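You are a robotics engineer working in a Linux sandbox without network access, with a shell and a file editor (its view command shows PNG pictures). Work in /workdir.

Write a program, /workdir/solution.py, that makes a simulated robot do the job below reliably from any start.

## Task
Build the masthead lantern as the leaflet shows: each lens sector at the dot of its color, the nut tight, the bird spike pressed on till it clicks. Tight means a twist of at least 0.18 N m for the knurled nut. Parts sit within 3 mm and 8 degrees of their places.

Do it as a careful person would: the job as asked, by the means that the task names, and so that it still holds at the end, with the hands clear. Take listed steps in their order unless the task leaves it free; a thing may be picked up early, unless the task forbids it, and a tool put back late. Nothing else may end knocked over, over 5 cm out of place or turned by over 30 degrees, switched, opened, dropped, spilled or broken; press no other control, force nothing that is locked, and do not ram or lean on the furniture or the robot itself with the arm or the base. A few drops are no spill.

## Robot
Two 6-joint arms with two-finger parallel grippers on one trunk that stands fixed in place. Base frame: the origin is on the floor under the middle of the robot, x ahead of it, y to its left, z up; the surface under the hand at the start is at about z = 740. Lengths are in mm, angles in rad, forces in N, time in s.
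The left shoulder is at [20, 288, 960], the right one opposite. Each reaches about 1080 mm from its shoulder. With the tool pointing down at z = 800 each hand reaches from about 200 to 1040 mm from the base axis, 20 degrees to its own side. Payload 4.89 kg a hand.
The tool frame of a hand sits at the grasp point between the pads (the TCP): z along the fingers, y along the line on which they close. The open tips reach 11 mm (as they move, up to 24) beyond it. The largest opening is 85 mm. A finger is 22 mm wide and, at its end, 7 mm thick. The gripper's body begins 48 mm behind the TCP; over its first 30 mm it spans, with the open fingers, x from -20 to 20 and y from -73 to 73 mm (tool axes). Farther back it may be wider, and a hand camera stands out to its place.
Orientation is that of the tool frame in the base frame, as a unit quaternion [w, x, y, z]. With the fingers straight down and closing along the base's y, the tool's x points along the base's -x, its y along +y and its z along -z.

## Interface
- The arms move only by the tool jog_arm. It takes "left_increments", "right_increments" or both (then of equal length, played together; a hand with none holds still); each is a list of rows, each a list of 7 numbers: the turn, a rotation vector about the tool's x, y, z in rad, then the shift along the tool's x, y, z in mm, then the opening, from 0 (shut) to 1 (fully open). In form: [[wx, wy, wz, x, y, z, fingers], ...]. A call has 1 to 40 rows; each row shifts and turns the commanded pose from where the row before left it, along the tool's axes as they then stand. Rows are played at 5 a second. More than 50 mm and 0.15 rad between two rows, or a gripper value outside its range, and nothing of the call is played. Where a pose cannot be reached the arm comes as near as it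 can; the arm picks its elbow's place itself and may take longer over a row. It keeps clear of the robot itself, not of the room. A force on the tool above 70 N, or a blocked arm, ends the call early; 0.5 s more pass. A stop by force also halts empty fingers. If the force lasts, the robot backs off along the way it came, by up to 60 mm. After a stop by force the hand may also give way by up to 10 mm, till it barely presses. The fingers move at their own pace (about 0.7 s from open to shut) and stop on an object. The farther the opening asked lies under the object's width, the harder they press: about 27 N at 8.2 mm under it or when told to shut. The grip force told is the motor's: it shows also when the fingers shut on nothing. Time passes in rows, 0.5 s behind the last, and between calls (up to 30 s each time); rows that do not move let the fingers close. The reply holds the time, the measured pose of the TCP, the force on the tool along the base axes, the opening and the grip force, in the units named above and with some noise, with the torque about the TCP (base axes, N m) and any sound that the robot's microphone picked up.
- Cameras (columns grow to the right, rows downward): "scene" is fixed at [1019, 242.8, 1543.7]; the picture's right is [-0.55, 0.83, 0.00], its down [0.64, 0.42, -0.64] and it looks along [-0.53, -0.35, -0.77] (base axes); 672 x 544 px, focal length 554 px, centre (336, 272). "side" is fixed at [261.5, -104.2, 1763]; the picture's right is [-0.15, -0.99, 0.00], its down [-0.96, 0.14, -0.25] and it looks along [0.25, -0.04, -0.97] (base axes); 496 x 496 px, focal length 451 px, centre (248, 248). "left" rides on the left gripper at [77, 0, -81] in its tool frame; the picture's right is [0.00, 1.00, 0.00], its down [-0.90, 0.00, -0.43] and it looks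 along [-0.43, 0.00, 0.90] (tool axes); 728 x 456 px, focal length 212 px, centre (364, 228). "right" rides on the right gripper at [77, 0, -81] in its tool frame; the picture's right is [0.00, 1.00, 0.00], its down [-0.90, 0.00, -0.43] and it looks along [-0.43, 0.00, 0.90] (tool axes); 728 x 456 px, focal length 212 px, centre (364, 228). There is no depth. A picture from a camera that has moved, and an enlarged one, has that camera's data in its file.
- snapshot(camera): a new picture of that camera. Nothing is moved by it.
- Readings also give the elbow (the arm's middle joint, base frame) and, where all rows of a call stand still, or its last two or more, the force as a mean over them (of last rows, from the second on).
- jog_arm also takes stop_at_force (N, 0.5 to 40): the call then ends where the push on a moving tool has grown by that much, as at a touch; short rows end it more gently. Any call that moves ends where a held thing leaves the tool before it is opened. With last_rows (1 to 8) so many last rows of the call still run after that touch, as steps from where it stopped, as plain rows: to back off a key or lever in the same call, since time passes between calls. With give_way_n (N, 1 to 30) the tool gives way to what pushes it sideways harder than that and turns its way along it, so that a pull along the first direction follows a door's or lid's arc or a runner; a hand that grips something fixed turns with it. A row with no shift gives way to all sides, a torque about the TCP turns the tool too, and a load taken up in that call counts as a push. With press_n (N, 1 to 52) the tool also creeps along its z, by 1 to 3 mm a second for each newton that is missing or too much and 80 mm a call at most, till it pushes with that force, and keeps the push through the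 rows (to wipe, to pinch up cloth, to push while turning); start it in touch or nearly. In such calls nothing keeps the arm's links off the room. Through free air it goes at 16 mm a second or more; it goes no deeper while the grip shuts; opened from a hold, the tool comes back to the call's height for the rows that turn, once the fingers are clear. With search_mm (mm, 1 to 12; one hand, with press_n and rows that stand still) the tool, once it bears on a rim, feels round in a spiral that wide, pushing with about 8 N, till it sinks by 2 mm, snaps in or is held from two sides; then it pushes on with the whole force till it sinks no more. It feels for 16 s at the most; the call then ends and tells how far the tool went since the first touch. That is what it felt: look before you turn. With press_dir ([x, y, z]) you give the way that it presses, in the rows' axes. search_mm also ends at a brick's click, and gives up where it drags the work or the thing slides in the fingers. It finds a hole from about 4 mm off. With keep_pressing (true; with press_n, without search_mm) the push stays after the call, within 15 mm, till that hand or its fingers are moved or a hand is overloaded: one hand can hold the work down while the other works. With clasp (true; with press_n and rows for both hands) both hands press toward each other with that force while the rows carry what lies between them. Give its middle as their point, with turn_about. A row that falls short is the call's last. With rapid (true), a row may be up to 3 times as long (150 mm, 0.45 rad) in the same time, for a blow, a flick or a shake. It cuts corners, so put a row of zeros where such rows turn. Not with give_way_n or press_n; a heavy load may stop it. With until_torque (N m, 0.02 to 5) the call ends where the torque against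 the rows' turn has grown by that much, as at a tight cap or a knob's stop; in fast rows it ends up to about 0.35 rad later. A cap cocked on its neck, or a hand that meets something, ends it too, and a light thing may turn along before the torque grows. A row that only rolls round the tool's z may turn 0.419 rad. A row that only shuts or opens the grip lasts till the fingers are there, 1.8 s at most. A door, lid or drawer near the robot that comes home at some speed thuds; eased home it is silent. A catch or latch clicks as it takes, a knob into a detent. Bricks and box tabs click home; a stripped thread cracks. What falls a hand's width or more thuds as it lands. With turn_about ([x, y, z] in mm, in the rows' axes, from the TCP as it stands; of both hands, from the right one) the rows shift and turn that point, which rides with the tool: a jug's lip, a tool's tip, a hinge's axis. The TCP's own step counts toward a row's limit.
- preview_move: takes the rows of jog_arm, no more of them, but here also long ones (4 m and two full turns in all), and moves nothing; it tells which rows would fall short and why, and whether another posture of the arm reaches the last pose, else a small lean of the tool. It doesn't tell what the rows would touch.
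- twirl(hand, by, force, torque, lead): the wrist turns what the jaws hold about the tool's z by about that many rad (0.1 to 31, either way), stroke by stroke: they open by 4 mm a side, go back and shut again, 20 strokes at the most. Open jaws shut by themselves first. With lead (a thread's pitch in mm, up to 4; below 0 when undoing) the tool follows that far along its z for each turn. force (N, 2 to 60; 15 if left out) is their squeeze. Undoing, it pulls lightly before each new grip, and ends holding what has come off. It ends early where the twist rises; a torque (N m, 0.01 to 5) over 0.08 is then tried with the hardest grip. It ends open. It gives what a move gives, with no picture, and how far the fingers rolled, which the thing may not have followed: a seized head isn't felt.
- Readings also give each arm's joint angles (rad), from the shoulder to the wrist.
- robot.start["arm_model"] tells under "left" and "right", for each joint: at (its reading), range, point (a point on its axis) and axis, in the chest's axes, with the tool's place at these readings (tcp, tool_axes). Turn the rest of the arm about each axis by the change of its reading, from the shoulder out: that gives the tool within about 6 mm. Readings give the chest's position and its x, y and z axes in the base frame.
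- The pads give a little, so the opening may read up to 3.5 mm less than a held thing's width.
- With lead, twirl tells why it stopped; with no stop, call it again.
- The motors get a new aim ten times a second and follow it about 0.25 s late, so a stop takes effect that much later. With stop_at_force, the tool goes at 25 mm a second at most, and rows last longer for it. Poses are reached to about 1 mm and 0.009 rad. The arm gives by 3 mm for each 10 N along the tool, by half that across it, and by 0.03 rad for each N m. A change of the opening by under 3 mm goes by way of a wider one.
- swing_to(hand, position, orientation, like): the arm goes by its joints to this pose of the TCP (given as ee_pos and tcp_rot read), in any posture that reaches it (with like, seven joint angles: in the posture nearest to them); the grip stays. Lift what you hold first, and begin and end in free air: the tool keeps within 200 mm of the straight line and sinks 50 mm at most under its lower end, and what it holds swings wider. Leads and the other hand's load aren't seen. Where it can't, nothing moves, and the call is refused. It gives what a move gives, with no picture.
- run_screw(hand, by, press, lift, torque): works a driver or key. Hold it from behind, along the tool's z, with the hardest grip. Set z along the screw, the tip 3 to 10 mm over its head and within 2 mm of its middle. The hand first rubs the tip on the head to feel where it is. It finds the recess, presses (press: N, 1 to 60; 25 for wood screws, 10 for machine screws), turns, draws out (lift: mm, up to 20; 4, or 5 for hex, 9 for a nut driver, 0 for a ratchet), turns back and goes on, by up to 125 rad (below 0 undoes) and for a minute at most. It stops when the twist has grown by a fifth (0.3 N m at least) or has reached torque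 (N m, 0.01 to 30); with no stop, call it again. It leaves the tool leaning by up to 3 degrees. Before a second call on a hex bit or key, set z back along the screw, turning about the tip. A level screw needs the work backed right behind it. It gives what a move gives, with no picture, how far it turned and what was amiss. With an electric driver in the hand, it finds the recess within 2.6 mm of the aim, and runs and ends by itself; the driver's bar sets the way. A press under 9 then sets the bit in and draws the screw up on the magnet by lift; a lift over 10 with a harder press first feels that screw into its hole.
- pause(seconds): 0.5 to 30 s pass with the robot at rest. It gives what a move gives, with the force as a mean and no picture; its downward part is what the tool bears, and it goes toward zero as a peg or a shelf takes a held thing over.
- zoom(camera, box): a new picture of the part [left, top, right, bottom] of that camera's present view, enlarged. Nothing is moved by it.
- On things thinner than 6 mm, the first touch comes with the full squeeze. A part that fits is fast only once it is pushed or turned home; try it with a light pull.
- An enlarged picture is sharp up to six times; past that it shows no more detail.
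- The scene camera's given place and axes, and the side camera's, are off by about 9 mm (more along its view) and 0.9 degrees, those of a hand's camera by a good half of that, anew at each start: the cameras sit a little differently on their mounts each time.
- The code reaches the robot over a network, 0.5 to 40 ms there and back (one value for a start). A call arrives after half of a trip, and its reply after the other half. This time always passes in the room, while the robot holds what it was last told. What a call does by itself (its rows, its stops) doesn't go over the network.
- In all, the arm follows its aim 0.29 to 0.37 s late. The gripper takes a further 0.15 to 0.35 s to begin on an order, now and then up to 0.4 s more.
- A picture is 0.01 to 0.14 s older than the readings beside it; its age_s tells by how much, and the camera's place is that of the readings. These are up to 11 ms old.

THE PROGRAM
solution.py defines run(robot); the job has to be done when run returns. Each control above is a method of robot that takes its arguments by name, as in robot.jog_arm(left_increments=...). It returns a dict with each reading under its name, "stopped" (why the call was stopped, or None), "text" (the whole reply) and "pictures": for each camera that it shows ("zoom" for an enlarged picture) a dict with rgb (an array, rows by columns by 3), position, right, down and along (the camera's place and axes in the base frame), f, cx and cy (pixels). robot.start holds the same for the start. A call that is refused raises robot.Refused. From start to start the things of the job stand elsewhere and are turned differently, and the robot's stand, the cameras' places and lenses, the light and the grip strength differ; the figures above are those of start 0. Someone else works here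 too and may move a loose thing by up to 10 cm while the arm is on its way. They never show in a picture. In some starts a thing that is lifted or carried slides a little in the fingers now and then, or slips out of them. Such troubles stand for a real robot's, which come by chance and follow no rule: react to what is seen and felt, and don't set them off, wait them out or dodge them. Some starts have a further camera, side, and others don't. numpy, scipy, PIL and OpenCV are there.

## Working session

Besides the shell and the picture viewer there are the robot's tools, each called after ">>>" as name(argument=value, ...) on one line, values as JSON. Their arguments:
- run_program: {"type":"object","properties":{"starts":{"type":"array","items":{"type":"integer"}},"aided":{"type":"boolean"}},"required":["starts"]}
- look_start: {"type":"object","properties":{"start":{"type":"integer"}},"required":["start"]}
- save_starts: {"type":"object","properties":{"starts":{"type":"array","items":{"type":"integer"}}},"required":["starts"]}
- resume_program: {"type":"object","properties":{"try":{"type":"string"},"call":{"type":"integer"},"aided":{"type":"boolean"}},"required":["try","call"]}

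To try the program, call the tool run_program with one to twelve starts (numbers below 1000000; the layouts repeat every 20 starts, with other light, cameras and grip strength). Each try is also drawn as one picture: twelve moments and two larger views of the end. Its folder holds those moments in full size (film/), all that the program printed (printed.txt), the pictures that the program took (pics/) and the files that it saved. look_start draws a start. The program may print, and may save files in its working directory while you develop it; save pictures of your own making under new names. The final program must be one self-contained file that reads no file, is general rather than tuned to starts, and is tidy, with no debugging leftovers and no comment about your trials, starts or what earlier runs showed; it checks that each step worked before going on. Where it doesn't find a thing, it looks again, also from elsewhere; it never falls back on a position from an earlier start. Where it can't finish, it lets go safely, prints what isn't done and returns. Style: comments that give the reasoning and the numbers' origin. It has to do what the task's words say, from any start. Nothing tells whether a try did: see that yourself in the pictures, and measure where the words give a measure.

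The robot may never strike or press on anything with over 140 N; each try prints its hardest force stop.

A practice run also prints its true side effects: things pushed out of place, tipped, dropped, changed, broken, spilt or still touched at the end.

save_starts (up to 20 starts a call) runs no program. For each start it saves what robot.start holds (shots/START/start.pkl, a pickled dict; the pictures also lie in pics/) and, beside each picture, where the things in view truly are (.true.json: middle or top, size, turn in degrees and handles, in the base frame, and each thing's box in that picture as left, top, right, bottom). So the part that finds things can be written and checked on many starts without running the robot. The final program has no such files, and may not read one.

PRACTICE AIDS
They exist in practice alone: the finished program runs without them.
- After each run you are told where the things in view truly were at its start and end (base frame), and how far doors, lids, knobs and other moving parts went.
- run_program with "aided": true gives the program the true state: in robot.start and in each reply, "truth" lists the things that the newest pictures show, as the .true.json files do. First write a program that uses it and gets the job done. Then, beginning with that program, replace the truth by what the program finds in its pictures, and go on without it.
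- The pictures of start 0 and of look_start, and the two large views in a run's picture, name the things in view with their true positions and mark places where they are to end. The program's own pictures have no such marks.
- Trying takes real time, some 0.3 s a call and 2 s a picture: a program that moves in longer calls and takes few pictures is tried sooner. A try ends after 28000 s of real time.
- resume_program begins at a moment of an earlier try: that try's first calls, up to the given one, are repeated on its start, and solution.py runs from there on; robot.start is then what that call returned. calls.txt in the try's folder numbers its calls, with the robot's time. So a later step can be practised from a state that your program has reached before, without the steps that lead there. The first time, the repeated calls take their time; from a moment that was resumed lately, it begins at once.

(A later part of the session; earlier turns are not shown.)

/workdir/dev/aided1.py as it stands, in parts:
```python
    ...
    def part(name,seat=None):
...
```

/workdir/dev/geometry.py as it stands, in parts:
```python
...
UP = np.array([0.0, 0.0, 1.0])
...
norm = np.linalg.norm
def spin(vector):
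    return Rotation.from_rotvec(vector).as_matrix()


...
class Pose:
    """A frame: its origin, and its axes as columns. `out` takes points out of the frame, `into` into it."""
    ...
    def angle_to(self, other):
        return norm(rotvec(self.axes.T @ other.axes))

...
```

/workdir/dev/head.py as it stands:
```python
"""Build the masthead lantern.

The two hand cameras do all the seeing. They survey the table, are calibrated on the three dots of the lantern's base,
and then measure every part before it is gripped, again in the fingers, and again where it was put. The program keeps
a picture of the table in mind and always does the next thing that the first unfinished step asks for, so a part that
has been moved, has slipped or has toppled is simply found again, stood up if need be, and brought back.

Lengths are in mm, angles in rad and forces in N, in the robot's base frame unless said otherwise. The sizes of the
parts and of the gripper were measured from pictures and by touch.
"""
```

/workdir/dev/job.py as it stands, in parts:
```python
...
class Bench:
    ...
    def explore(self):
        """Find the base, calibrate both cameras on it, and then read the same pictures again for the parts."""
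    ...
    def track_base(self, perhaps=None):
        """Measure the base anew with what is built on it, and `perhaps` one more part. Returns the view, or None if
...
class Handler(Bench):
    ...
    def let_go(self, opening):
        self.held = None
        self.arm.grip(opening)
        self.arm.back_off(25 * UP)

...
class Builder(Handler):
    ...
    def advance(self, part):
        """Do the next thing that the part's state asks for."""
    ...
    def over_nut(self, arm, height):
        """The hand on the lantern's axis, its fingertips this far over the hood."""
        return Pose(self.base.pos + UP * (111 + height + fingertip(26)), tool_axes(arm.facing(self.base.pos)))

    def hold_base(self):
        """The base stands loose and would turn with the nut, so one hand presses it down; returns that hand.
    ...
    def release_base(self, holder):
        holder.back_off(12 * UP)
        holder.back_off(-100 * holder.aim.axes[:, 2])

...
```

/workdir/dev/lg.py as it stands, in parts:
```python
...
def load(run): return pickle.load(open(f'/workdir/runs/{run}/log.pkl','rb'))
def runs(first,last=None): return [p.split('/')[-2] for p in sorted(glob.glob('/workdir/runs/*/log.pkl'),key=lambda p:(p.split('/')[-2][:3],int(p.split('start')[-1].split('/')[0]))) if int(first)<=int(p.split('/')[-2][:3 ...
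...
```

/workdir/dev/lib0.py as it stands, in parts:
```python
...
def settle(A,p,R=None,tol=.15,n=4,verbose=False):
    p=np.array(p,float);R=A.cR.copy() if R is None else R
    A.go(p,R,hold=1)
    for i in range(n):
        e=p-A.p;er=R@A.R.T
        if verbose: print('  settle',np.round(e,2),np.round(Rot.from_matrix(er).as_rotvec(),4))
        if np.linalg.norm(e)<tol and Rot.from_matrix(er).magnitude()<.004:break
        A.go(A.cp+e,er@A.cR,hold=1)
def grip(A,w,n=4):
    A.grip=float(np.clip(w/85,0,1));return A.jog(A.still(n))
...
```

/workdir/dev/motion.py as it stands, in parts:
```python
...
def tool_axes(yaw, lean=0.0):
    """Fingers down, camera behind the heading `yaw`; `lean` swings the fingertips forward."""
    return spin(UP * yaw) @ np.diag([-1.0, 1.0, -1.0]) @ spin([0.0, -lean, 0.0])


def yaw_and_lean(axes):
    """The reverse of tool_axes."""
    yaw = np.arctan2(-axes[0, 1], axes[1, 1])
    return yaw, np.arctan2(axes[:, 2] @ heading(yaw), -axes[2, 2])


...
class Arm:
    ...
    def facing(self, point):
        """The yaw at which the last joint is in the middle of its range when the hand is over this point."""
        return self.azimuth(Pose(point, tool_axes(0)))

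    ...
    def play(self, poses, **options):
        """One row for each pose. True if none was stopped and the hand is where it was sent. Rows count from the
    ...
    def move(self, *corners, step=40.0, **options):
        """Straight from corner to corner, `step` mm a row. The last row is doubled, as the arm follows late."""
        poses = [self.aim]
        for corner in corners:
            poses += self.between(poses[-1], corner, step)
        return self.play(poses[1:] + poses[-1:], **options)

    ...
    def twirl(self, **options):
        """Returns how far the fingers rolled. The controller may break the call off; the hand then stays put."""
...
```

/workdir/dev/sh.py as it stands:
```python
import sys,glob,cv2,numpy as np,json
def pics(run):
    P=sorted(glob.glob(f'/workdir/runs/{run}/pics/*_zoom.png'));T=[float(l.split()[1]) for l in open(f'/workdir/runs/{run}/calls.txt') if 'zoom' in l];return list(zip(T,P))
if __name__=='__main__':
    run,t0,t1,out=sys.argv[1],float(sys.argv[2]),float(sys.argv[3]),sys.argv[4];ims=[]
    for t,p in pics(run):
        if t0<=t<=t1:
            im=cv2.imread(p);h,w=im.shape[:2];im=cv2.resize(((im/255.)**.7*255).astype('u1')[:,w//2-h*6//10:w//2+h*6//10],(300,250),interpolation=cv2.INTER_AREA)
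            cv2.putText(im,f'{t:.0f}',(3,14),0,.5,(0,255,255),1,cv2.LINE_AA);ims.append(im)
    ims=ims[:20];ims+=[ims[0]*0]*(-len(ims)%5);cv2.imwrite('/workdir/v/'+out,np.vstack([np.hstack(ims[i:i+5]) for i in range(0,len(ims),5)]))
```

```bash
cd /workdir/dev; cat build.py devwrap.py t_nut.py x_nut3.py; ls ../runs | tail -30
```

```text
import sys,re
d='/workdir/dev/'
s=open(d+'head.py').read()+'\n\n'.join(re.sub(r'^from (geometry|motion|vision) import \*\n+','',open(d+f).read(),flags=re.M) for f in('geometry.py','motion.py','vision.py','job.py'))
if 'final' not in sys.argv: s+=open(d+'devwrap.py').read()+''.join(open(d+f).read() for f in sys.argv[1:])
open('/workdir/solution.py','w').write(s);compile(s,'s','exec');print(len(s.split('\n')),'lines')


# ---- practice logging ----
import pickle, sys, time, traceback, builtins
_run = run
class _Proxy:
    def __init__(s, robot):
        s.r = robot; s.start = robot.start; s.Refused = robot.Refused; s.log = []; s.n = 0; s.t = 0; s.truth = robot.start.get('truth')
    def tag(s):
        f = sys._getframe(2); names = []; part = ''
        while f and f.f_code.co_name not in ('build', 'run'):
            names.append(f.f_code.co_name)
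            if f.f_code.co_name in ('advance', 'trial'): part = f.f_locals['part'].kind
            f = f.f_back
        return part + ':' + '/'.join(n for n in names[::-1] if n not in ('advance', 'trial', 'experiment', 'play', 'move', 'picture', 'view', '<listcomp>', 'explore', 'mount', 'wrapper'))
    def __getattr__(s, name):
        def f(**k):
            r = getattr(s.r, name)(**k)
            e = {a: b for a, b in r.items() if a not in ('pictures', 'text')}
            e['msg'] = ' | '.join(l for l in r['text'].split('\n') if not l.startswith(('left_', 'right_', 'chest', 't:')))
            e['call'] = name; e['args'] = {a: (b if not a.endswith('increments') else len(b)) for a, b in k.items()}; e['tag'] = s.tag()
            s.t = r.get('t', s.t)
            for c, p in (r.get('pictures') or {}).items():
                s.n += 1; fn = f'i{s.n:03d}.jpg'; cv2.imwrite(fn, p['rgb'][..., ::-1], [cv2.IMWRITE_JPEG_QUALITY, 97])
                e['pic'] = {a: b for a, b in p.items() if a != 'rgb'}; e['pic']['file'] = fn
                arm = s.b.arms[k['camera'] == 'right']
                e.update(side=arm.side, mount=arm.mount, tint=arm.table_tint, pos=arm.tool.pos, axes=arm.tool.axes)
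            if 'truth' in r: s.truth = r['truth']
            s.log.append(e); return r
        return f
    def note(s, *a, **k):
        s.log.append(dict(call='note', tag=s.tag(), t=s.t, msg=' '.join(str(x) for x in a), **k))
def run(robot):
    global print
    np.set_printoptions(precision=2, suppress=True)
    R = _Proxy(robot); t0 = time.process_time()
    print = R.note
    init = Builder.__init__
    def grab(self, robot): init(self, robot); R.b = self
    Builder.__init__ = grab
    def spy(name, show):
        inner = globals()[name]
        def wrapper(*a, **k):
            out = inner(*a, **k); msg = show(a, out)
            if msg: R.note('#' + name, msg)
            return out
        globals()[name] = wrapper
    def pp(p): return f'{p.pos.round(1)} y{np.degrees(p.yaw):.1f} zz{p.axes[2, 2]:.2f}'
    spy('detect', lambda a, o: o and a[1] + ' ' + '; '.join(f'{s:.2f} {pp(p)}' for s, p in o[:2]))
    spy('detect_base', lambda a, o: o and f'{o[0]:.2f} {pp(o[1])}')
    spy('adjust', lambda a, o: 'failed' if o[0] is None else f'{len(a[0])} {o[0][:3]} {np.degrees(o[0][3:])} {pp(o[1])} {o[2]:.2f}')
    def spym(name, show):
        inner = getattr(Builder, name)
        def wrapper(self, *a, **k):
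            out = inner(self, *a, **k); R.note('#' + name, show(self, a, out), base=(self.base.pos, self.base.axes), hold=self.hold and (self.hold.pos, self.hold.axes)); return out
        setattr(Builder, name, wrapper)
    spym('track_base', lambda b, a, o: f'{bool(o)} {pp(b.base)}')
    spym('measure_hold', lambda b, a, o: f'{b.hold.pos} {pp(b.arm.tool @ b.hold)}')
    spym('plan', lambda b, a, o: 'none none' if not o else f'{b.arm.side} {o[0].pos.round()} {np.degrees(yaw_and_lean(o[0].axes)).round()} w{o[1]:.0f} tilt{np.degrees(a[0].tilt(a[0].pose)):.0f} {o[3]}')
    spym('identify', lambda b, a, o: '; '.join(f'{p.kind} {p.pose and p.middle.round()}' for p in b.parts if not p.seated))
    spym('lower_into_groove', lambda b, a, o: f'{o} {b.bottom():.1f}')
    spym('thread_on_rod', lambda b, a, o: f'{o} {b.bottom():.1f}')
    spym('out_of_seat', lambda b, a, o: f'{a[0].kind} off {o:.1f}')
    spym('take', lambda b, a, o: f'{bool(b.held)}')
    spym('take_back', lambda b, a, o: f'{a[0].kind} {bool(b.held)}')
    try:
        if 'experiment' in globals(): experiment(R, Builder(R))
        else: _run(R)
    except Exception as e:
        R.note('EXC', traceback.format_exc()); builtins.print('EXC', repr(e)[:80])
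    builtins.print('t', round(R.t), 'cpu', round(time.process_time() - t0), 'pics', R.n)
    pickle.dump(R.log, open('log.pkl', 'wb'))
from lg import *
for r in runs(*sys.argv[1:3]):
    L=load(r);tr=None;y0=None;out=[];G=0;tot=0
    def Y(n): 
        x=[t for t in tr if n in t['name']]
        return x[0]['yaw'] if x else np.nan
    for e in L:
        if e['call']=='twirl' and y0 is None: y0=Y('nut')-Y('base');z0=[t['centre'][2] for t in tr if 'nut' in t['name']]
        if 'truth' in e: tr=e['truth']
        if 'nut:' in e['tag']: G=max(G,e.get('left_finger_force',0),e.get('right_finger_force',0))
        if e['call']=='twirl':
            tot+=e.get('fingers rolled',0)
            if tot>30: out.append(f"{tot:.1f}{'!' if e['stopped'] else ''}/{(y0-Y('nut')+Y('base')+180)%360-180:.0f}")
    if y0 is not None: print(r,f'G{G:.0f} z{z0} y0 {y0:.0f}',' '.join(out),f"end {(y0-Y('nut')+Y('base')+180)%360-180:.0f}")

def experiment(R, B):
    import builtins
    B.explore()
    def seat(part):
        while not part.seated or B.held:
            with suppress(Dropped): B.advance(B.held or part)
    for i in (5, 7, 8, 9): seat(B.parts[i])
    holder, arm = B.hold_base(), B.arm
    B.track_base(); turned = 0
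    def T(n): return [t for t in R.truth if n in t['name']][0]['yaw']
    y0 = T('nut') - T('base')
    def th(): return f"{(y0 - T('nut') + T('base') + 180) % 360 - 180:.0f}" + ('!' if arm.stopped else '') + str(R.log[-1].get('heard') or '')
    arm.opening = 38; arm.move(B.over_nut(arm, 25), step=20)
    def place():
        tool = B.over_nut(arm, 3.5 + max(0, 6 - turned / (2 * np.pi)))
        if norm(arm.tool.pos - tool.pos) > 1.5: arm.settle(Pose(tool.pos, tool_axes(yaw_and_lean(arm.tool.axes)[0])), 0 * UP)
    for _ in range(10):
        place(); turned += arm.twirl(by=5.2 if turned < 40 else 2, lead=1, torque=0.09)
        if arm.stopped: break
    builtins.print('turned', turned, th()); out = []
    for tq in (.18, .26):
        place(); r = arm.twirl(by=1, lead=1, torque=tq, force=60); out.append(f'{tq}:{r:.1f}/{th()}')
    builtins.print(' '.join(out), R.log[-1]['msg'][:300]); out = []
    def twist(n=3):
        return np.array([R.pause(seconds=0.5)[arm.side + '_torque'][2] for _ in range(n)])
    def roll(by, n=1, **k):
        poses = [arm.aim @ Pose(0 * UP, spin(UP * by * (i + 1) / n)) for i in range(n)]
        arm.play(poses, **k)
    def wind(h, opening):
        arm.grip(opening); tool = B.over_nut(arm, h); arm.settle(Pose(tool.pos, tool_axes(arm.facing(tool.pos) + 1.5)), 0 * UP)
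    for n, k in ((24, {}), (6, {}), (6, dict(rapid=True)), (2, dict(rapid=True))):
        wind(3.5, 38); arm.grip(0); G = arm.squeeze
        if G > 30: break
        try: roll(2.4, n, **k); out.append(f'{n}:{th()}/{twist(1)}')
        except R.Refused as e: out.append(str(e)[:40])
    builtins.print('G', G, 'fast', ' '.join(out)); out = []
    wind(30, 38)
    for f in (25, 35, 45):
        arm.grip(9); tool = Pose(B.base.pos + UP * (121 + 5 + fingertip(9)), tool_axes(arm.facing(B.base.pos) + 1.2))
        arm.settle(tool, 0 * UP); arm.touch(-8 * UP, 4, 2)
        arm.play([arm.aim] * 8, press_n=f, keep_pressing=True); out.append(f'| {f} F{arm.force[2]:.0f} w{arm.width} {th()}')
        for by, n in ((.2, 4), (.2, 4), (.2, 4), (.56, 4)):
            roll(by, n, press_n=f, keep_pressing=True); out.append(f'{th()}/{twist(3).mean():.2f}/F{arm.force[2]:.0f}')
        arm.aim = arm.tool; arm.back_off(20 * UP)
    builtins.print('top', ' '.join(out), 'base', T('base'))
    B.let_go(38); B.release_base(holder)
033_start17
033_start19
034_start17
034_start19
035_start41
035_start42
035_start43
035_start44
035_start45
035_start46
035_start59
036_start45
036_start47
036_start48
036_start49
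036_start50
036_start51
036_start52
037_start53
037_start54
037_start55
038_start54
038_start55
038_start56
039_start1013
039_start2034
039_start3055
039_start4076
039_start5097
039_start6118
```

```bash
cd /workdir/dev; cat lg.py; cat > t_tw.py <<'E'
from lg import *
for r in runs(*sys.argv[1:3]):
    L=load(r);t=0;print(r);tr=None;y0=None
    for e in L:
        if 'truth' in e: tr=e['truth']
        if e['call']=='twirl':
            def Y(n): 
                x=[t for t in tr if n in t['name']]
                return x[0]['yaw'] if x else np.nan
            side=e['args']['hand']
            print(f"  {e['t']-t:5.1f}", {k:v for k,v in e['args'].items() if k not in('hand','lead')}, e.get('fingers rolled'), f"{(Y('base')-Y('nut'))%360:.0f}", str(e['stopped'])[:60], e.get(side+'_finger_force'), e.get(side+'_torque'))
        if 't' in e: t=e['t']
E
python t_tw.py 036 | cut -c1-220 | awk '/start/ || /by.: 1,/ || /force.: 50/' | head -90; python t_nut.py 036; python t_nut.py 035
```

```text
import pickle,sys,re,glob,numpy as np
def short(m): return re.sub(r"(left|right) joints allow[^|]*\|?|stopped in |the force on the tool |; the commanded pose.*|\((left|right) hand\)|changed by as much as was asked",'',m)
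def load(run): return pickle.load(open(f'/workdir/runs/{run}/log.pkl','rb'))
def runs(first,last=None): return [p.split('/')[-2] for p in sorted(glob.glob('/workdir/runs/*/log.pkl'),key=lambda p:(p.split('/')[-2][:3],int(p.split('start')[-1].split('/')[0]))) if int(first)<=int(p.split('/')[-2][:3])<=int(last or first)]
if __name__=='__main__':
    # lg.py RUN t0 t1 [regex on line] [truth name]
    L=load(sys.argv[1]);t0,t1=float(sys.argv[2]),float(sys.argv[3]);pat=sys.argv[4] if len(sys.argv)>4 else '';name=sys.argv[5] if len(sys.argv)>5 else None;t=0
    for i,e in enumerate(L):
        t=e.get('t',t)
        if not t0<=t<=t1: continue
        a=e.get('args',{});side='left' if any('left' in str(x) for x in list(a)+list(a.values())) else 'right'
        tag=e['tag'].split(':');s=f"{t:.1f} {tag[0]}:{'/'.join(x[:7] for x in tag[1].split('/')[-2:] if x)} "+(e['pic']['file'] if 'pic' in e else '')
        if side+'_ee_pos' in e: s+=f"{side[0]} {e[side+'_ee_pos']} F{e[side+'_force']} w{e[side+'_width']}"
        s+=' '+(short(e['msg'])[-700 if 'EXC' in e['msg'] else 0:][:700 if e['call']=='note' else 130] if e['call']!='zoom' else '')
        if name and 'truth' in e: s+=' '+' '.join(f"{x['centre']} y{x['yaw']} t{x['tilt']}" for x in e['truth'] if name in x['name'])
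        s=re.sub(' +',' ',s.replace(', ',','))
        if re.search(pat,('N ' if e['call']=='note' else '')+s): print(s)
036_start45
   28.2 {'by': 5.2, 'torque': 0.26, 'force': 50} 2.496 333 the twist at the wrist rose to the torque asked for 0.0 [0.0, 0.0, 0.03]
   13.3 {'by': 1, 'torque': 0.26, 'force': 50} 0.017 341 the twist at the wrist rose to the torque asked for 0.0 [0.0, -0.01, -0.02]
   13.7 {'by': 1, 'torque': 0.26, 'force': 50} 0.0 348 the twist at the wrist rose to the torque asked for 0.1 [0.02, -0.02, -0.03]
036_start47
   65.5 {'by': 5.2, 'torque': 0.26, 'force': 50} 4.939 291 the twist at the wrist rose to the torque asked for 0.1 [-0.05, 0.03, 0.0]
    8.0 {'by': 1, 'torque': 0.26, 'force': 50} 0.995 292 None 0.1 [-0.01, 0.01, -0.01]
   16.1 {'by': 1, 'torque': 0.26, 'force': 50} 0.995 293 None 0.0 [0.04, -0.03, -0.02]
   16.3 {'by': 1, 'torque': 0.26, 'force': 50} 0.995 294 None 0.1 [-0.01, 0.04, 0.01]
   24.8 {'by': 1, 'torque': 0.26, 'force': 50} 0.768 295 the twist at the wrist rose to the torque asked for 0.0 [-0.02, 0.0, 0.01]
   16.1 {'by': 1, 'torque': 0.26, 'force': 50} 0.995 296 None 0.1 [0.01, 0.02, 0.0]
   24.8 {'by': 1, 'torque': 0.26, 'force': 50} 0.995 297 None 0.0 [0.01, 0.0, 0.01]
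   13.4 {'by': 1, 'torque': 0.23, 'force': 50} 0.0 298 the twist at the wrist rose to the torque asked for 0.2 [0.02, 0.0, 0.0]
036_start48
   28.1 {'by': 5.2, 'torque': 0.26, 'force': 50} 2.042 262 the twist at the wrist rose to the torque asked for 0.0 [0.01, 0.0, 0.04]
   13.2 {'by': 1, 'torque': 0.26, 'force': 50} 0.0 267 the twist at the wrist rose to the torque asked for 0.0 [-0.01, 0.03, 0.02]
   13.9 {'by': 1, 'torque': 0.26, 'force': 50} 0.0 272 the twist at the wrist rose to the torque asked for 0.1 [-0.01, -0.01, 0.0]
036_start49
   27.5 {'by': 5.2, 'torque': 0.26, 'force': 50} 2.321 20 the twist at the wrist rose to the torque asked for 0.0 [-0.01, 0.01, -0.06]
   13.6 {'by': 1, 'torque': 0.26, 'force': 50} 0.0 24 the twist at the wrist rose to the torque asked for 0.2 [-0.03, 0.01, -0.01]
   13.5 {'by': 1, 'torque': 0.26, 'force': 50} 0.0 27 the twist at the wrist rose to the torque asked for 0.0 [0.0, -0.02, 0.01]
036_start50
   29.3 {'by': 5.2, 'torque': 0.26, 'force': 50} 2.758 33 the twist at the wrist rose to the torque asked for 0.1 [0.01, -0.01, -0.04]
   14.2 {'by': 1, 'torque': 0.26, 'force': 50} 0.0 38 the twist at the wrist rose to the torque asked for 0.1 [0.01, 0.03, -0.04]
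    8.3 {'by': 1, 'torque': 0.26, 'force': 50} 0.995 39 None 0.0 [0.02, 0.01, 0.01]
   13.5 {'by': 1, 'torque': 0.26, 'force': 50} 0.0 39 the twist at the wrist rose to the torque asked for 0.1 [0.03, 0.01, -0.01]
036_start51
   27.8 {'by': 5.2, 'torque': 0.26, 'force': 50} 1.676 103 the twist at the wrist rose to the torque asked for 0.1 [-0.01, 0.03, -0.01]
   14.0 {'by': 1, 'torque': 0.26, 'force': 50} 0.0 107 the twist at the wrist rose to the torque asked for 0.1 [-0.02, 0.02, 0.05]
   14.1 {'by': 1, 'torque': 0.26, 'force': 50} 0.0 112 the twist at the wrist rose to the torque asked for 0.2 [0.02, -0.02, 0.0]
036_start52
   27.3 {'by': 5.2, 'torque': 0.26, 'force': 50} 2.339 185 the twist at the wrist rose to the torque asked for 0.1 [0.02, 0.01, -0.06]
   13.8 {'by': 1, 'torque': 0.26, 'force': 50} 0.017 191 the twist at the wrist rose to the torque asked for 0.1 [0.0, 0.01, -0.02]
   13.1 {'by': 1, 'torque': 0.26, 'force': 50} 0.017 195 the twist at the wrist rose to the torque asked for 0.1 [-0.03, -0.02, 0.02]
036_start45 G26 z[862.0] y0 100 31.2/-23 36.4/-86 38.9!/73 38.9!/81 38.9!/88 end 89
036_start47 G22 z[862.0] y0 -212 31.2/-11 36.4/-73 41.3!/79 42.3/80 43.3/81 44.3/82 45.1!/83 46.1/84 47.1/85 47.1!/86 end 86
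036_start48 G31 z[862.0] y0 170 31.2/-9 36.4/-71 38.4!/72 38.4!/77 38.4!/82 end 82
036_start49 G36 z[862.0] y0 51 31.2/-19 36.4/-81 38.7!/71 38.7!/75 38.7!/78 end 78
036_start50 G21 z[862.0] y0 44 31.2/-14 36.4/-76 39.2!/77 39.2!/82 40.2/83 40.2!/83 end 83
036_start51 G43 z[862.0] y0 -30 31.2/-8 36.4/-70 38.1!/73 38.1!/77 38.1!/82 end 82
036_start52 G33 z[862.0] y0 247 31.2/-14 36.4/-76 38.7!/72 38.8!/78 38.8!/82 end 82
035_start41 G40 z[862.0] y0 47 31.2/-14 36.4/-76 38.7!/71 38.7!/75 38.7!/78 end 78
035_start42 G35 z[862.0] y0 -259 31.2/-18 36.4/-81 38.9!/73 38.9!/80 38.9!/86 end 86
035_start43 G38 z[862.0] y0 -101 31.2/-16 36.4/-78 38.7!/73 38.8!/79 38.8!/84 end 84
035_start44 G43 z[862.0] y0 35 31.2/-12 36.4/-74 38.7!/83 38.7!/88 38.7!/89 end 89
035_start46 G28 z[862.0] y0 31 31.2/-10 36.4/-71 38.7!/81 38.7!/88 38.7!/94 end 94
035_start59 G31 z[862.0] y0 -263 31.2/-15 36.4/-77 38.7!/75 38.7!/82 38.8!/89 end 89
```

```bash
cd /workdir/runs; for d in 038* 039*; do echo $d $(stat -c '%y' $d/solution.py | cut -c12-19) $(stat -c '%y' $d/calls.txt | cut -c12-19) $(wc -l < $d/calls.txt) $(tail -1 $d/calls.txt); done; stat -c '%y %n' ../dev/final_v1.py ../solution.py; ls -lt --time-style=full-iso ../v | head -5
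```

```text
038_start54 13:29:38 00:00:00 286 286 510.5 s jog_arm
038_start55 13:29:38 00:00:00 263 263 453.4 s jog_arm
038_start56 13:29:38 00:00:00 225 225 410.9 s jog_arm
039_start1013 13:43:35 00:00:00 376 376 813.0 s jog_arm
039_start2034 13:43:37 00:00:00 304 304 526.0 s jog_arm
039_start3055 13:43:37 00:00:00 386 386 818.6 s jog_arm
039_start4076 13:44:14 00:00:00 523 523 1744.6 s jog_arm
039_start5097 13:43:36 00:00:00 380 380 824.4 s jog_arm
039_start6118 13:44:14 00:00:00 381 381 679.6 s jog_arm
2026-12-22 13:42:05.602713783 +0000 ../dev/final_v1.py
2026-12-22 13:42:05.570393210 +0000 ../solution.py
total 3084
-rw-r--r-- 1 agent agent 1549381 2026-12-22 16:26:50.554577770 +0000 b.png
-rw-r--r-- 1 agent agent 1603824 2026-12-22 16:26:49.946577745 +0000 a.png
```

```bash
cd /workdir/dev; python t_nut.py 028 034 | cut -c1-330; python - <<'E'
import glob,pickle
from lg import *
G={}
for r in runs(20,38):
    try: L=load(r)
    except Exception: continue
    g=max([max(e.get('left_finger_force',0),e.get('right_finger_force',0)) for e in L if 'nut:' in e['tag']] or [0])
    if g: G[r.split('start')[1]]=round(g)
print(G)
E
```

```text
030_start14 G44 z[862.0] y0 -264 31.2/-17 36.4/-80 38.9!/69 38.9!/76 end 76
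030_start15 G22 z[862.0] y0 -140 31.2/-10 36.4/-72 39.3!/84 39.3!/84 end 83
030_start17 G42 z[862.0] y0 -123 31.2/-15 36.4/-78 38.7!/69 38.7!/74 end 74
030_start18 G25 z[862.0] y0 -181 31.2/-14 36.4/-75 38.7!/75 38.7!/81 end 81
030_start19 G21 z[862.0] y0 -267 31.2/-12 36.4/-74 41.6/69 45.0!/60 46.0/66 46.9/67 47.9/69 48.9/70 49.9/71 end 71
030_start33 G38 z[862.0] y0 -97 31.2/-14 36.4/-78 38.7!/71 38.7!/75 end 75
030_start35 G34 z[862.0] y0 -139 31.2/-9 36.4/-68 38.1!/77 38.1!/82 end 82
031_start17 G42 z[862.0] y0 -167 31.2/-8 36.4/-69 end -78
031_start19 G21 z[862.0] y0 -268 31.2/-15 36.4/-77 end -100
032_start17 G42 z[862.0] y0 -167 31.2/-8 36.4/-70 41.6/-131 42.7!/-46 end -37
032_start19 G21 z[862.0] y0 -268 31.2/-14 36.4/-76 41.6/-138 42.7!/-46 end -32
033_start17 G42 z[862.0] y0 -167 31.2/-8 36.4/-70 41.6/-131 42.7!/-49 42.7!/-47 42.7!/-44 42.7!/-38 42.7!/-30 42.8!/-28 42.8!/-26 42.8!/-24 42.8!/-23 42.8!/-23 42.8!/-23 42.8!/-22 42.8!/-22 end -20
033_start19 G21 z[862.0] y0 -268 31.2/-14 36.4/-76 41.6/-138 42.7!/-48 43.1!/-44 43.1!/-40 43.1!/-39 43.1!/-39 44.1/-39 44.1!/-38 45.1/-38 46.1/-38 47.1/-37 48.1/-37 49.1/-37 50.1/-36 end -36
034_start17 G42 z[862.0] y0 -168 31.2/-8 36.4/-70 41.6/-132 42.7!/-50 42.7!/-45 42.7!/-32 end -30
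034_start19 G21 z[862.0] y0 -268 31.2/-14 36.4/-76 41.6/-138 42.7!/-48 42.9!/-42 43.9/-39 end -34
{'39': 36, '30': 39, '32': 35, '35': 34, '38': 29, '4': 28, '9': 31, '16': 36, '17': 42, '19': 21, '14': 44, '15': 22, '18': 25, '33': 38, '41': 40, '42': 35, '43': 38, '44': 43, '46': 28, '59': 31, '45': 26, '47': 22, '48': 31, '49': 36, '50': 21, '51': 43, '52': 33, '53': 44, '54': 32, '55': 33, '56': 38}
```

```bash
cd /workdir/dev; cat > x_nut4.py <<'E'

def experiment(R, B):
    import builtins
    B.explore()
    def seat(part):
        while not part.seated or B.held:
            with suppress(Dropped): B.advance(B.held or part)
    for i in (5, 7, 8, 9): seat(B.parts[i])
    holder, arm = B.hold_base(), B.arm
    B.track_base(); turned = 0
    def T(n): return [t for t in R.truth if n in t['name']][0]['yaw']
    y0 = T('nut') - T('base')
    def th(): return f"{(y0 - T('nut') + T('base') + 180) % 360 - 180:.0f}" + ('!' if arm.stopped else '') + str(R.log[-1].get('heard') or '')
    arm.opening = 38; arm.move(B.over_nut(arm, 25), step=20)
    def place(h=3.5):
        tool = B.over_nut(arm, h + max(0, 6 - turned / (2 * np.pi)))
        if norm(arm.tool.pos - tool.pos) > 1.2: arm.settle(Pose(tool.pos, tool_axes(yaw_and_lean(arm.tool.axes)[0])), 0 * UP)
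    out = []
    for _ in range(9):
        place(); turned += arm.twirl(by=5.2, lead=1, torque=0.09); out.append(f'{turned:.1f}/{th()}')
        if arm.stopped: break
    builtins.print('down', ' '.join(out)); out = []
    turned = 50
    for tq in (.12, .15, .18, .18, .2, .2):
        place(); r = arm.twirl(by=1, lead=1, torque=tq, force=50); out.append(f'{tq}:{r:.1f}/{th()}')
    builtins.print(' '.join(out), R.log[-1]['msg'][:300]); out = []
    def twist():
        return R.pause(seconds=0.5)[arm.side + '_torque'][2]
    def roll(by, n=1, **k):
        poses = [arm.aim @ Pose(0 * UP, spin(UP * by * (i + 1) / n)) for i in range(n)]
        arm.play(poses, **k)
    def wind(h, opening):
        arm.grip(opening); tool = B.over_nut(arm, h); arm.settle(Pose(tool.pos, tool_axes(arm.facing(tool.pos) + 1.0)), 0 * UP)
    for h in (3.5, 1.0, 7):
        wind(h, 38); arm.grip(0); arm.grip(0); out = [f'h{h} G{arm.squeeze} w{arm.width} z{twist():.2f}']
        for k in range(14):
            roll(0.07, 2); e = R.log[-1]; out.append(f"{th()}/{e[arm.side + '_torque'][2]:.2f}/{arm.width}")
        out.append(f'rest {twist():.2f} F{arm.force}')
        builtins.print(' '.join(out))
    out = []
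    for tq in (.15, .18, .2, .22):
        wind(2, 38); arm.grip(0); arm.grip(0); a = arm.tool; roll(1.2, 20, until_torque=tq); out.append(f'{tq}:{a.angle_to(arm.tool):.2f}/{th()}/{R.log[-1][arm.side + "_torque"][2]}')
    builtins.print('until', ' '.join(out)); out = []
    wind(2, 38)
    for tq in (.18, .18, .2, .2):
        place(2); r = arm.twirl(by=1, lead=0.01, torque=tq, force=60); out.append(f'{tq}:{r:.1f}/{th()}')
    builtins.print('60N', ' '.join(out)); out = []
    B.let_go(38); B.release_base(holder)
E
python build.py x_nut4.py
```

```text
1892 lines
```

>>> run_program(starts=[4076], aided=true)

```text
start 4076: the program ran to its end; ended at 811 s after 323 calls; force stops 0; side effects: none; picture: runs/040_start4076/film.png
truly, at the start (base frame, mm): lantern base middle [495.0, 263.0, 807.0], turned -13.0 degrees; red lens sector middle [261.0, 233.0, 762.0], turned 13.0 degrees; green lens sector middle [377.0, 71.0, 762.0], turned 120.0 degrees; white lens sector middle [297.0, -78.0, 762.0], turned -161.0 degrees; driver module middle [471.0, 453.0, 751.0], turned -153.0 degrees; lamp core middle [271.0, 314.0, 751.0], turned -76.0 degrees; lamp core middle [383.0, -153.0, 751.0], turned 116.0 degrees; middle deck middle [365.0, 356.0, 749.0], turned -155.0 degrees; anchor light lens middle [401.0, -6.0, 756.0], turned 14.0 degrees; lantern hood middle [345.0, 237.0, 747.0], turned -118.0 degrees; knurled nut middle [475.0, -66.0, 746.0], turned 144.0 degrees; bird spike middle [536.0, -157.0, 766.0], turned 33.0 degrees; leaflet middle [746.0, 33.0, 873.0], turned -92.0 degrees
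truly, at the end (base frame, mm): lantern base middle [495.0, 263.0, 807.0], turned -13.0 degrees; red lens sector middle [261.0, 233.0, 762.0], turned 13.0 degrees; green lens sector middle [377.0, 71.0, 762.0], turned 120.0 degrees; white lens sector middle [297.0, -78.0, 762.0], turned -161.0 degrees; driver module middle [471.0, 453.0, 751.0], turned -153.0 degrees; lamp core middle [271.0, 314.0, 751.0], turned -76.0 degrees; lamp core middle [383.0, -153.0, 751.0], turned 116.0 degrees; middle deck middle [496.0, 263.0, 803.0], turned -168.0 degrees; anchor light lens middle [496.0, 263.0, 824.0], turned -5.0 degrees; lantern hood middle [495.0, 263.0, 843.0], turned -125.0 degrees; knurled nut middle [495.0, 263.0, 855.0], turned -173.0 degrees; bird spike middle [536.0, -157.0, 766.0], turned 33.0 degrees; leaflet middle [746.0, 33.0, 873.0], turned -92.0 degrees
down 5.2/-62 10.4/-124 15.6/174 20.8/111 26.0/49 31.2/-14 36.4/-76 41.6/-138 42.7/-52!
0.12:0.0/-49! 0.15:0.0/-46! 0.18:0.0/-43! 0.18:0.0/-42! 0.2:0.0/-41! 0.2:0.0/-39! fingers rolled: 0.0 | strokes: 2 | stopped: the twist at the wrist rose to the torque asked for
h3.5 G39.8 w25.6 z-0.04 -39/0.12/25.2 -38/0.30/25.2 -35/0.28/25.2 -32/0.36/25.2 -29/0.41/25.2 -26/0.41/25.8 -25/0.39/25.8 -25/0.28/26.2 -25/0.26/26.2 -25/0.16/26.2 -25/0.11/25.7 -25/0.12/25.6 -25/0.32/25.6 -24/0.48/25.5 rest 0.36 F[-0.2 -0.4  2.3]
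h1.0 G39.7 w25.8 z0.02 -24/0.28/25.9 -24/0.27/25.9 -24/0.20/25.9 -24/0.06/25.7 -24/0.17/25.1 -24/0.36/25.1 -23/0.44/25.6 -23/0.36/25.9 -23/0.28/25.9 -23/0.21/25.9 -23/0.14/25.7 -23/0.01/25.7 -23/0.21/25.5 -23/0.40/25.5 rest 0.21 F[ 0.6 -1.  -1. ]
h7 G38.1 w5.7 z-0.01 -23/0.01/5.7 -23/0.00/5.7 -23/0.03/5.1 -23/0.01/5.6 -23/0.07/5.6 -23/0.05/5.6 -23/0.02/5.6 -23/0.00/5.6 -23/0.02/5.6 -23/0.01/5.6 -23/0.03/4.9 -23/0.11/5.7 -23/0.08/5.7 -23/0.04/5.7 rest 0.03 F[-0.2  0.3  5.2]
until 0.15:0.01/-23!/-0.15 0.18:0.01/-23!/-0.12 0.2:0.01/-23!/-0.12 0.22:0.01/-23!/-0.08
60N 0.18:0.0/-22! 0.18:0.0/-22! 0.2:0.0/-22! 0.2:0.0/-22!
t 811 cpu 25 pics 53
```

```bash
cp /workdir/dev/final_v1.py /workdir/solution.py
```

```text
(no output)
```

```bash
cd /workdir/runs; ls 039_start4076/film; python - <<'E'
import cv2,glob
for f in sorted(glob.glob('/workdir/runs/039_start4076/film/*'))[:2]: print(f,cv2.imread(f).shape)
E
cd ../dev; python sh.py 039_start4076 480 1750 a.png; python t_tw.py 040 | cut -c1-170; python lg.py 040_start4076 0 900 'adjust|take |slipp' | cut -c1-200
```

```text
00_0s.png
01_39s.png
02_98s.png
03_149s.png
04_237s.png
05_341s.png
06_523s.png
07_766s.png
08_990s.png
09_1179s.png
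10_1499s.png
11_1745s.png
/workdir/runs/039_start4076/film/00_0s.png (400, 640, 3)
/workdir/runs/039_start4076/film/01_39s.png (400, 640, 3)
040_start4076
   20.6 {'by': 5.2, 'torque': 0.09} 5.201 120 None 0.0 [0.01, -0.03, 0.01]
   28.4 {'by': 5.2, 'torque': 0.09} 5.201 58 None 0.0 [-0.01, -0.02, 0.02]
   29.8 {'by': 5.2, 'torque': 0.09} 5.201 356 None 0.0 [0.02, 0.02, -0.03]
   19.8 {'by': 5.2, 'torque': 0.09} 5.201 293 None 0.0 [0.02, 0.01, 0.0]
   28.1 {'by': 5.2, 'torque': 0.09} 5.201 231 None 0.1 [0.02, -0.02, -0.02]
   30.5 {'by': 5.2, 'torque': 0.09} 5.201 168 None 0.0 [-0.02, 0.01, -0.03]
   20.4 {'by': 5.2, 'torque': 0.09} 5.201 106 None 0.1 [-0.01, -0.02, 0.02]
   28.6 {'by': 5.2, 'torque': 0.09} 5.201 44 None 0.1 [0.0, 0.0, 0.0]
   15.4 {'by': 5.2, 'torque': 0.09} 1.065 130 the twist at the wrist rose to the torque asked for 0.0 [0.02, 0.01, 0.01]
   22.1 {'by': 1, 'torque': 0.12, 'force': 50} 0.0 133 the twist at the wrist rose to the torque asked for 0.1 [0.0, -0.02, 0.01]
   13.6 {'by': 1, 'torque': 0.15, 'force': 50} 0.0 136 the twist at the wrist rose to the torque asked for 0.1 [-0.01, -0.01, 0.02]
   13.6 {'by': 1, 'torque': 0.18, 'force': 50} 0.0 139 the twist at the wrist rose to the torque asked for 0.0 [-0.01, 0.01, -0.03]
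   13.6 {'by': 1, 'torque': 0.18, 'force': 50} 0.0 140 the twist at the wrist rose to the torque asked for 0.0 [-0.02, 0.01, 0.05]
   13.5 {'by': 1, 'torque': 0.2, 'force': 50} 0.0 141 the twist at the wrist rose to the torque asked for 0.1 [0.03, -0.01, -0.02]
   13.2 {'by': 1, 'torque': 0.2, 'force': 50} 0.0 143 the twist at the wrist rose to the torque asked for 0.1 [-0.03, 0.0, 0.01]
   13.7 {'by': 1, 'torque': 0.18, 'force': 60} 0.0 160 the twist at the wrist rose to the torque asked for 0.1 [0.02, -0.02, -0.03]
   13.7 {'by': 1, 'torque': 0.18, 'force': 60} 0.0 160 the twist at the wrist rose to the torque asked for 0.1 [0.01, 0.02, 0.0]
   13.8 {'by': 1, 'torque': 0.2, 'force': 60} 0.0 160 the twist at the wrist rose to the torque asked for 0.1 [0.0, 0.02, -0.01]
   13.7 {'by': 1, 'torque': 0.2, 'force': 60} 0.0 160 the twist at the wrist rose to the torque asked for 0.0 [-0.01, 0.0, 0.02]
87.0 :calibra #adjust 11 [-1.39 4.06 3.23] [ 0.08 -0.11 -0.44] [495.5 262.8 740.1] y-102.6 zz1.00 0.23
134.8 :calibra #adjust 11 [2.17 0.42 4.49] [0.05 0.38 0.18] [495.7 262.8 739.9] y-102.5 zz1.00 0.20
156.2 deck:seat/fetch #take True
186.1 anchor:seat/fetch #take True
217.3 hood:fetch/take r [345.8,237.1,760.8] F[-0.5,-0.2,-0.8] w74.2 
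219.2 hood:seat/fetch #take True
246.9 nut:fetch/take r [474.2,-66.2,765.9] F[-0.3,-0.2,-0.6] w42.6 
248.5 nut:seat/fetch #take True
```

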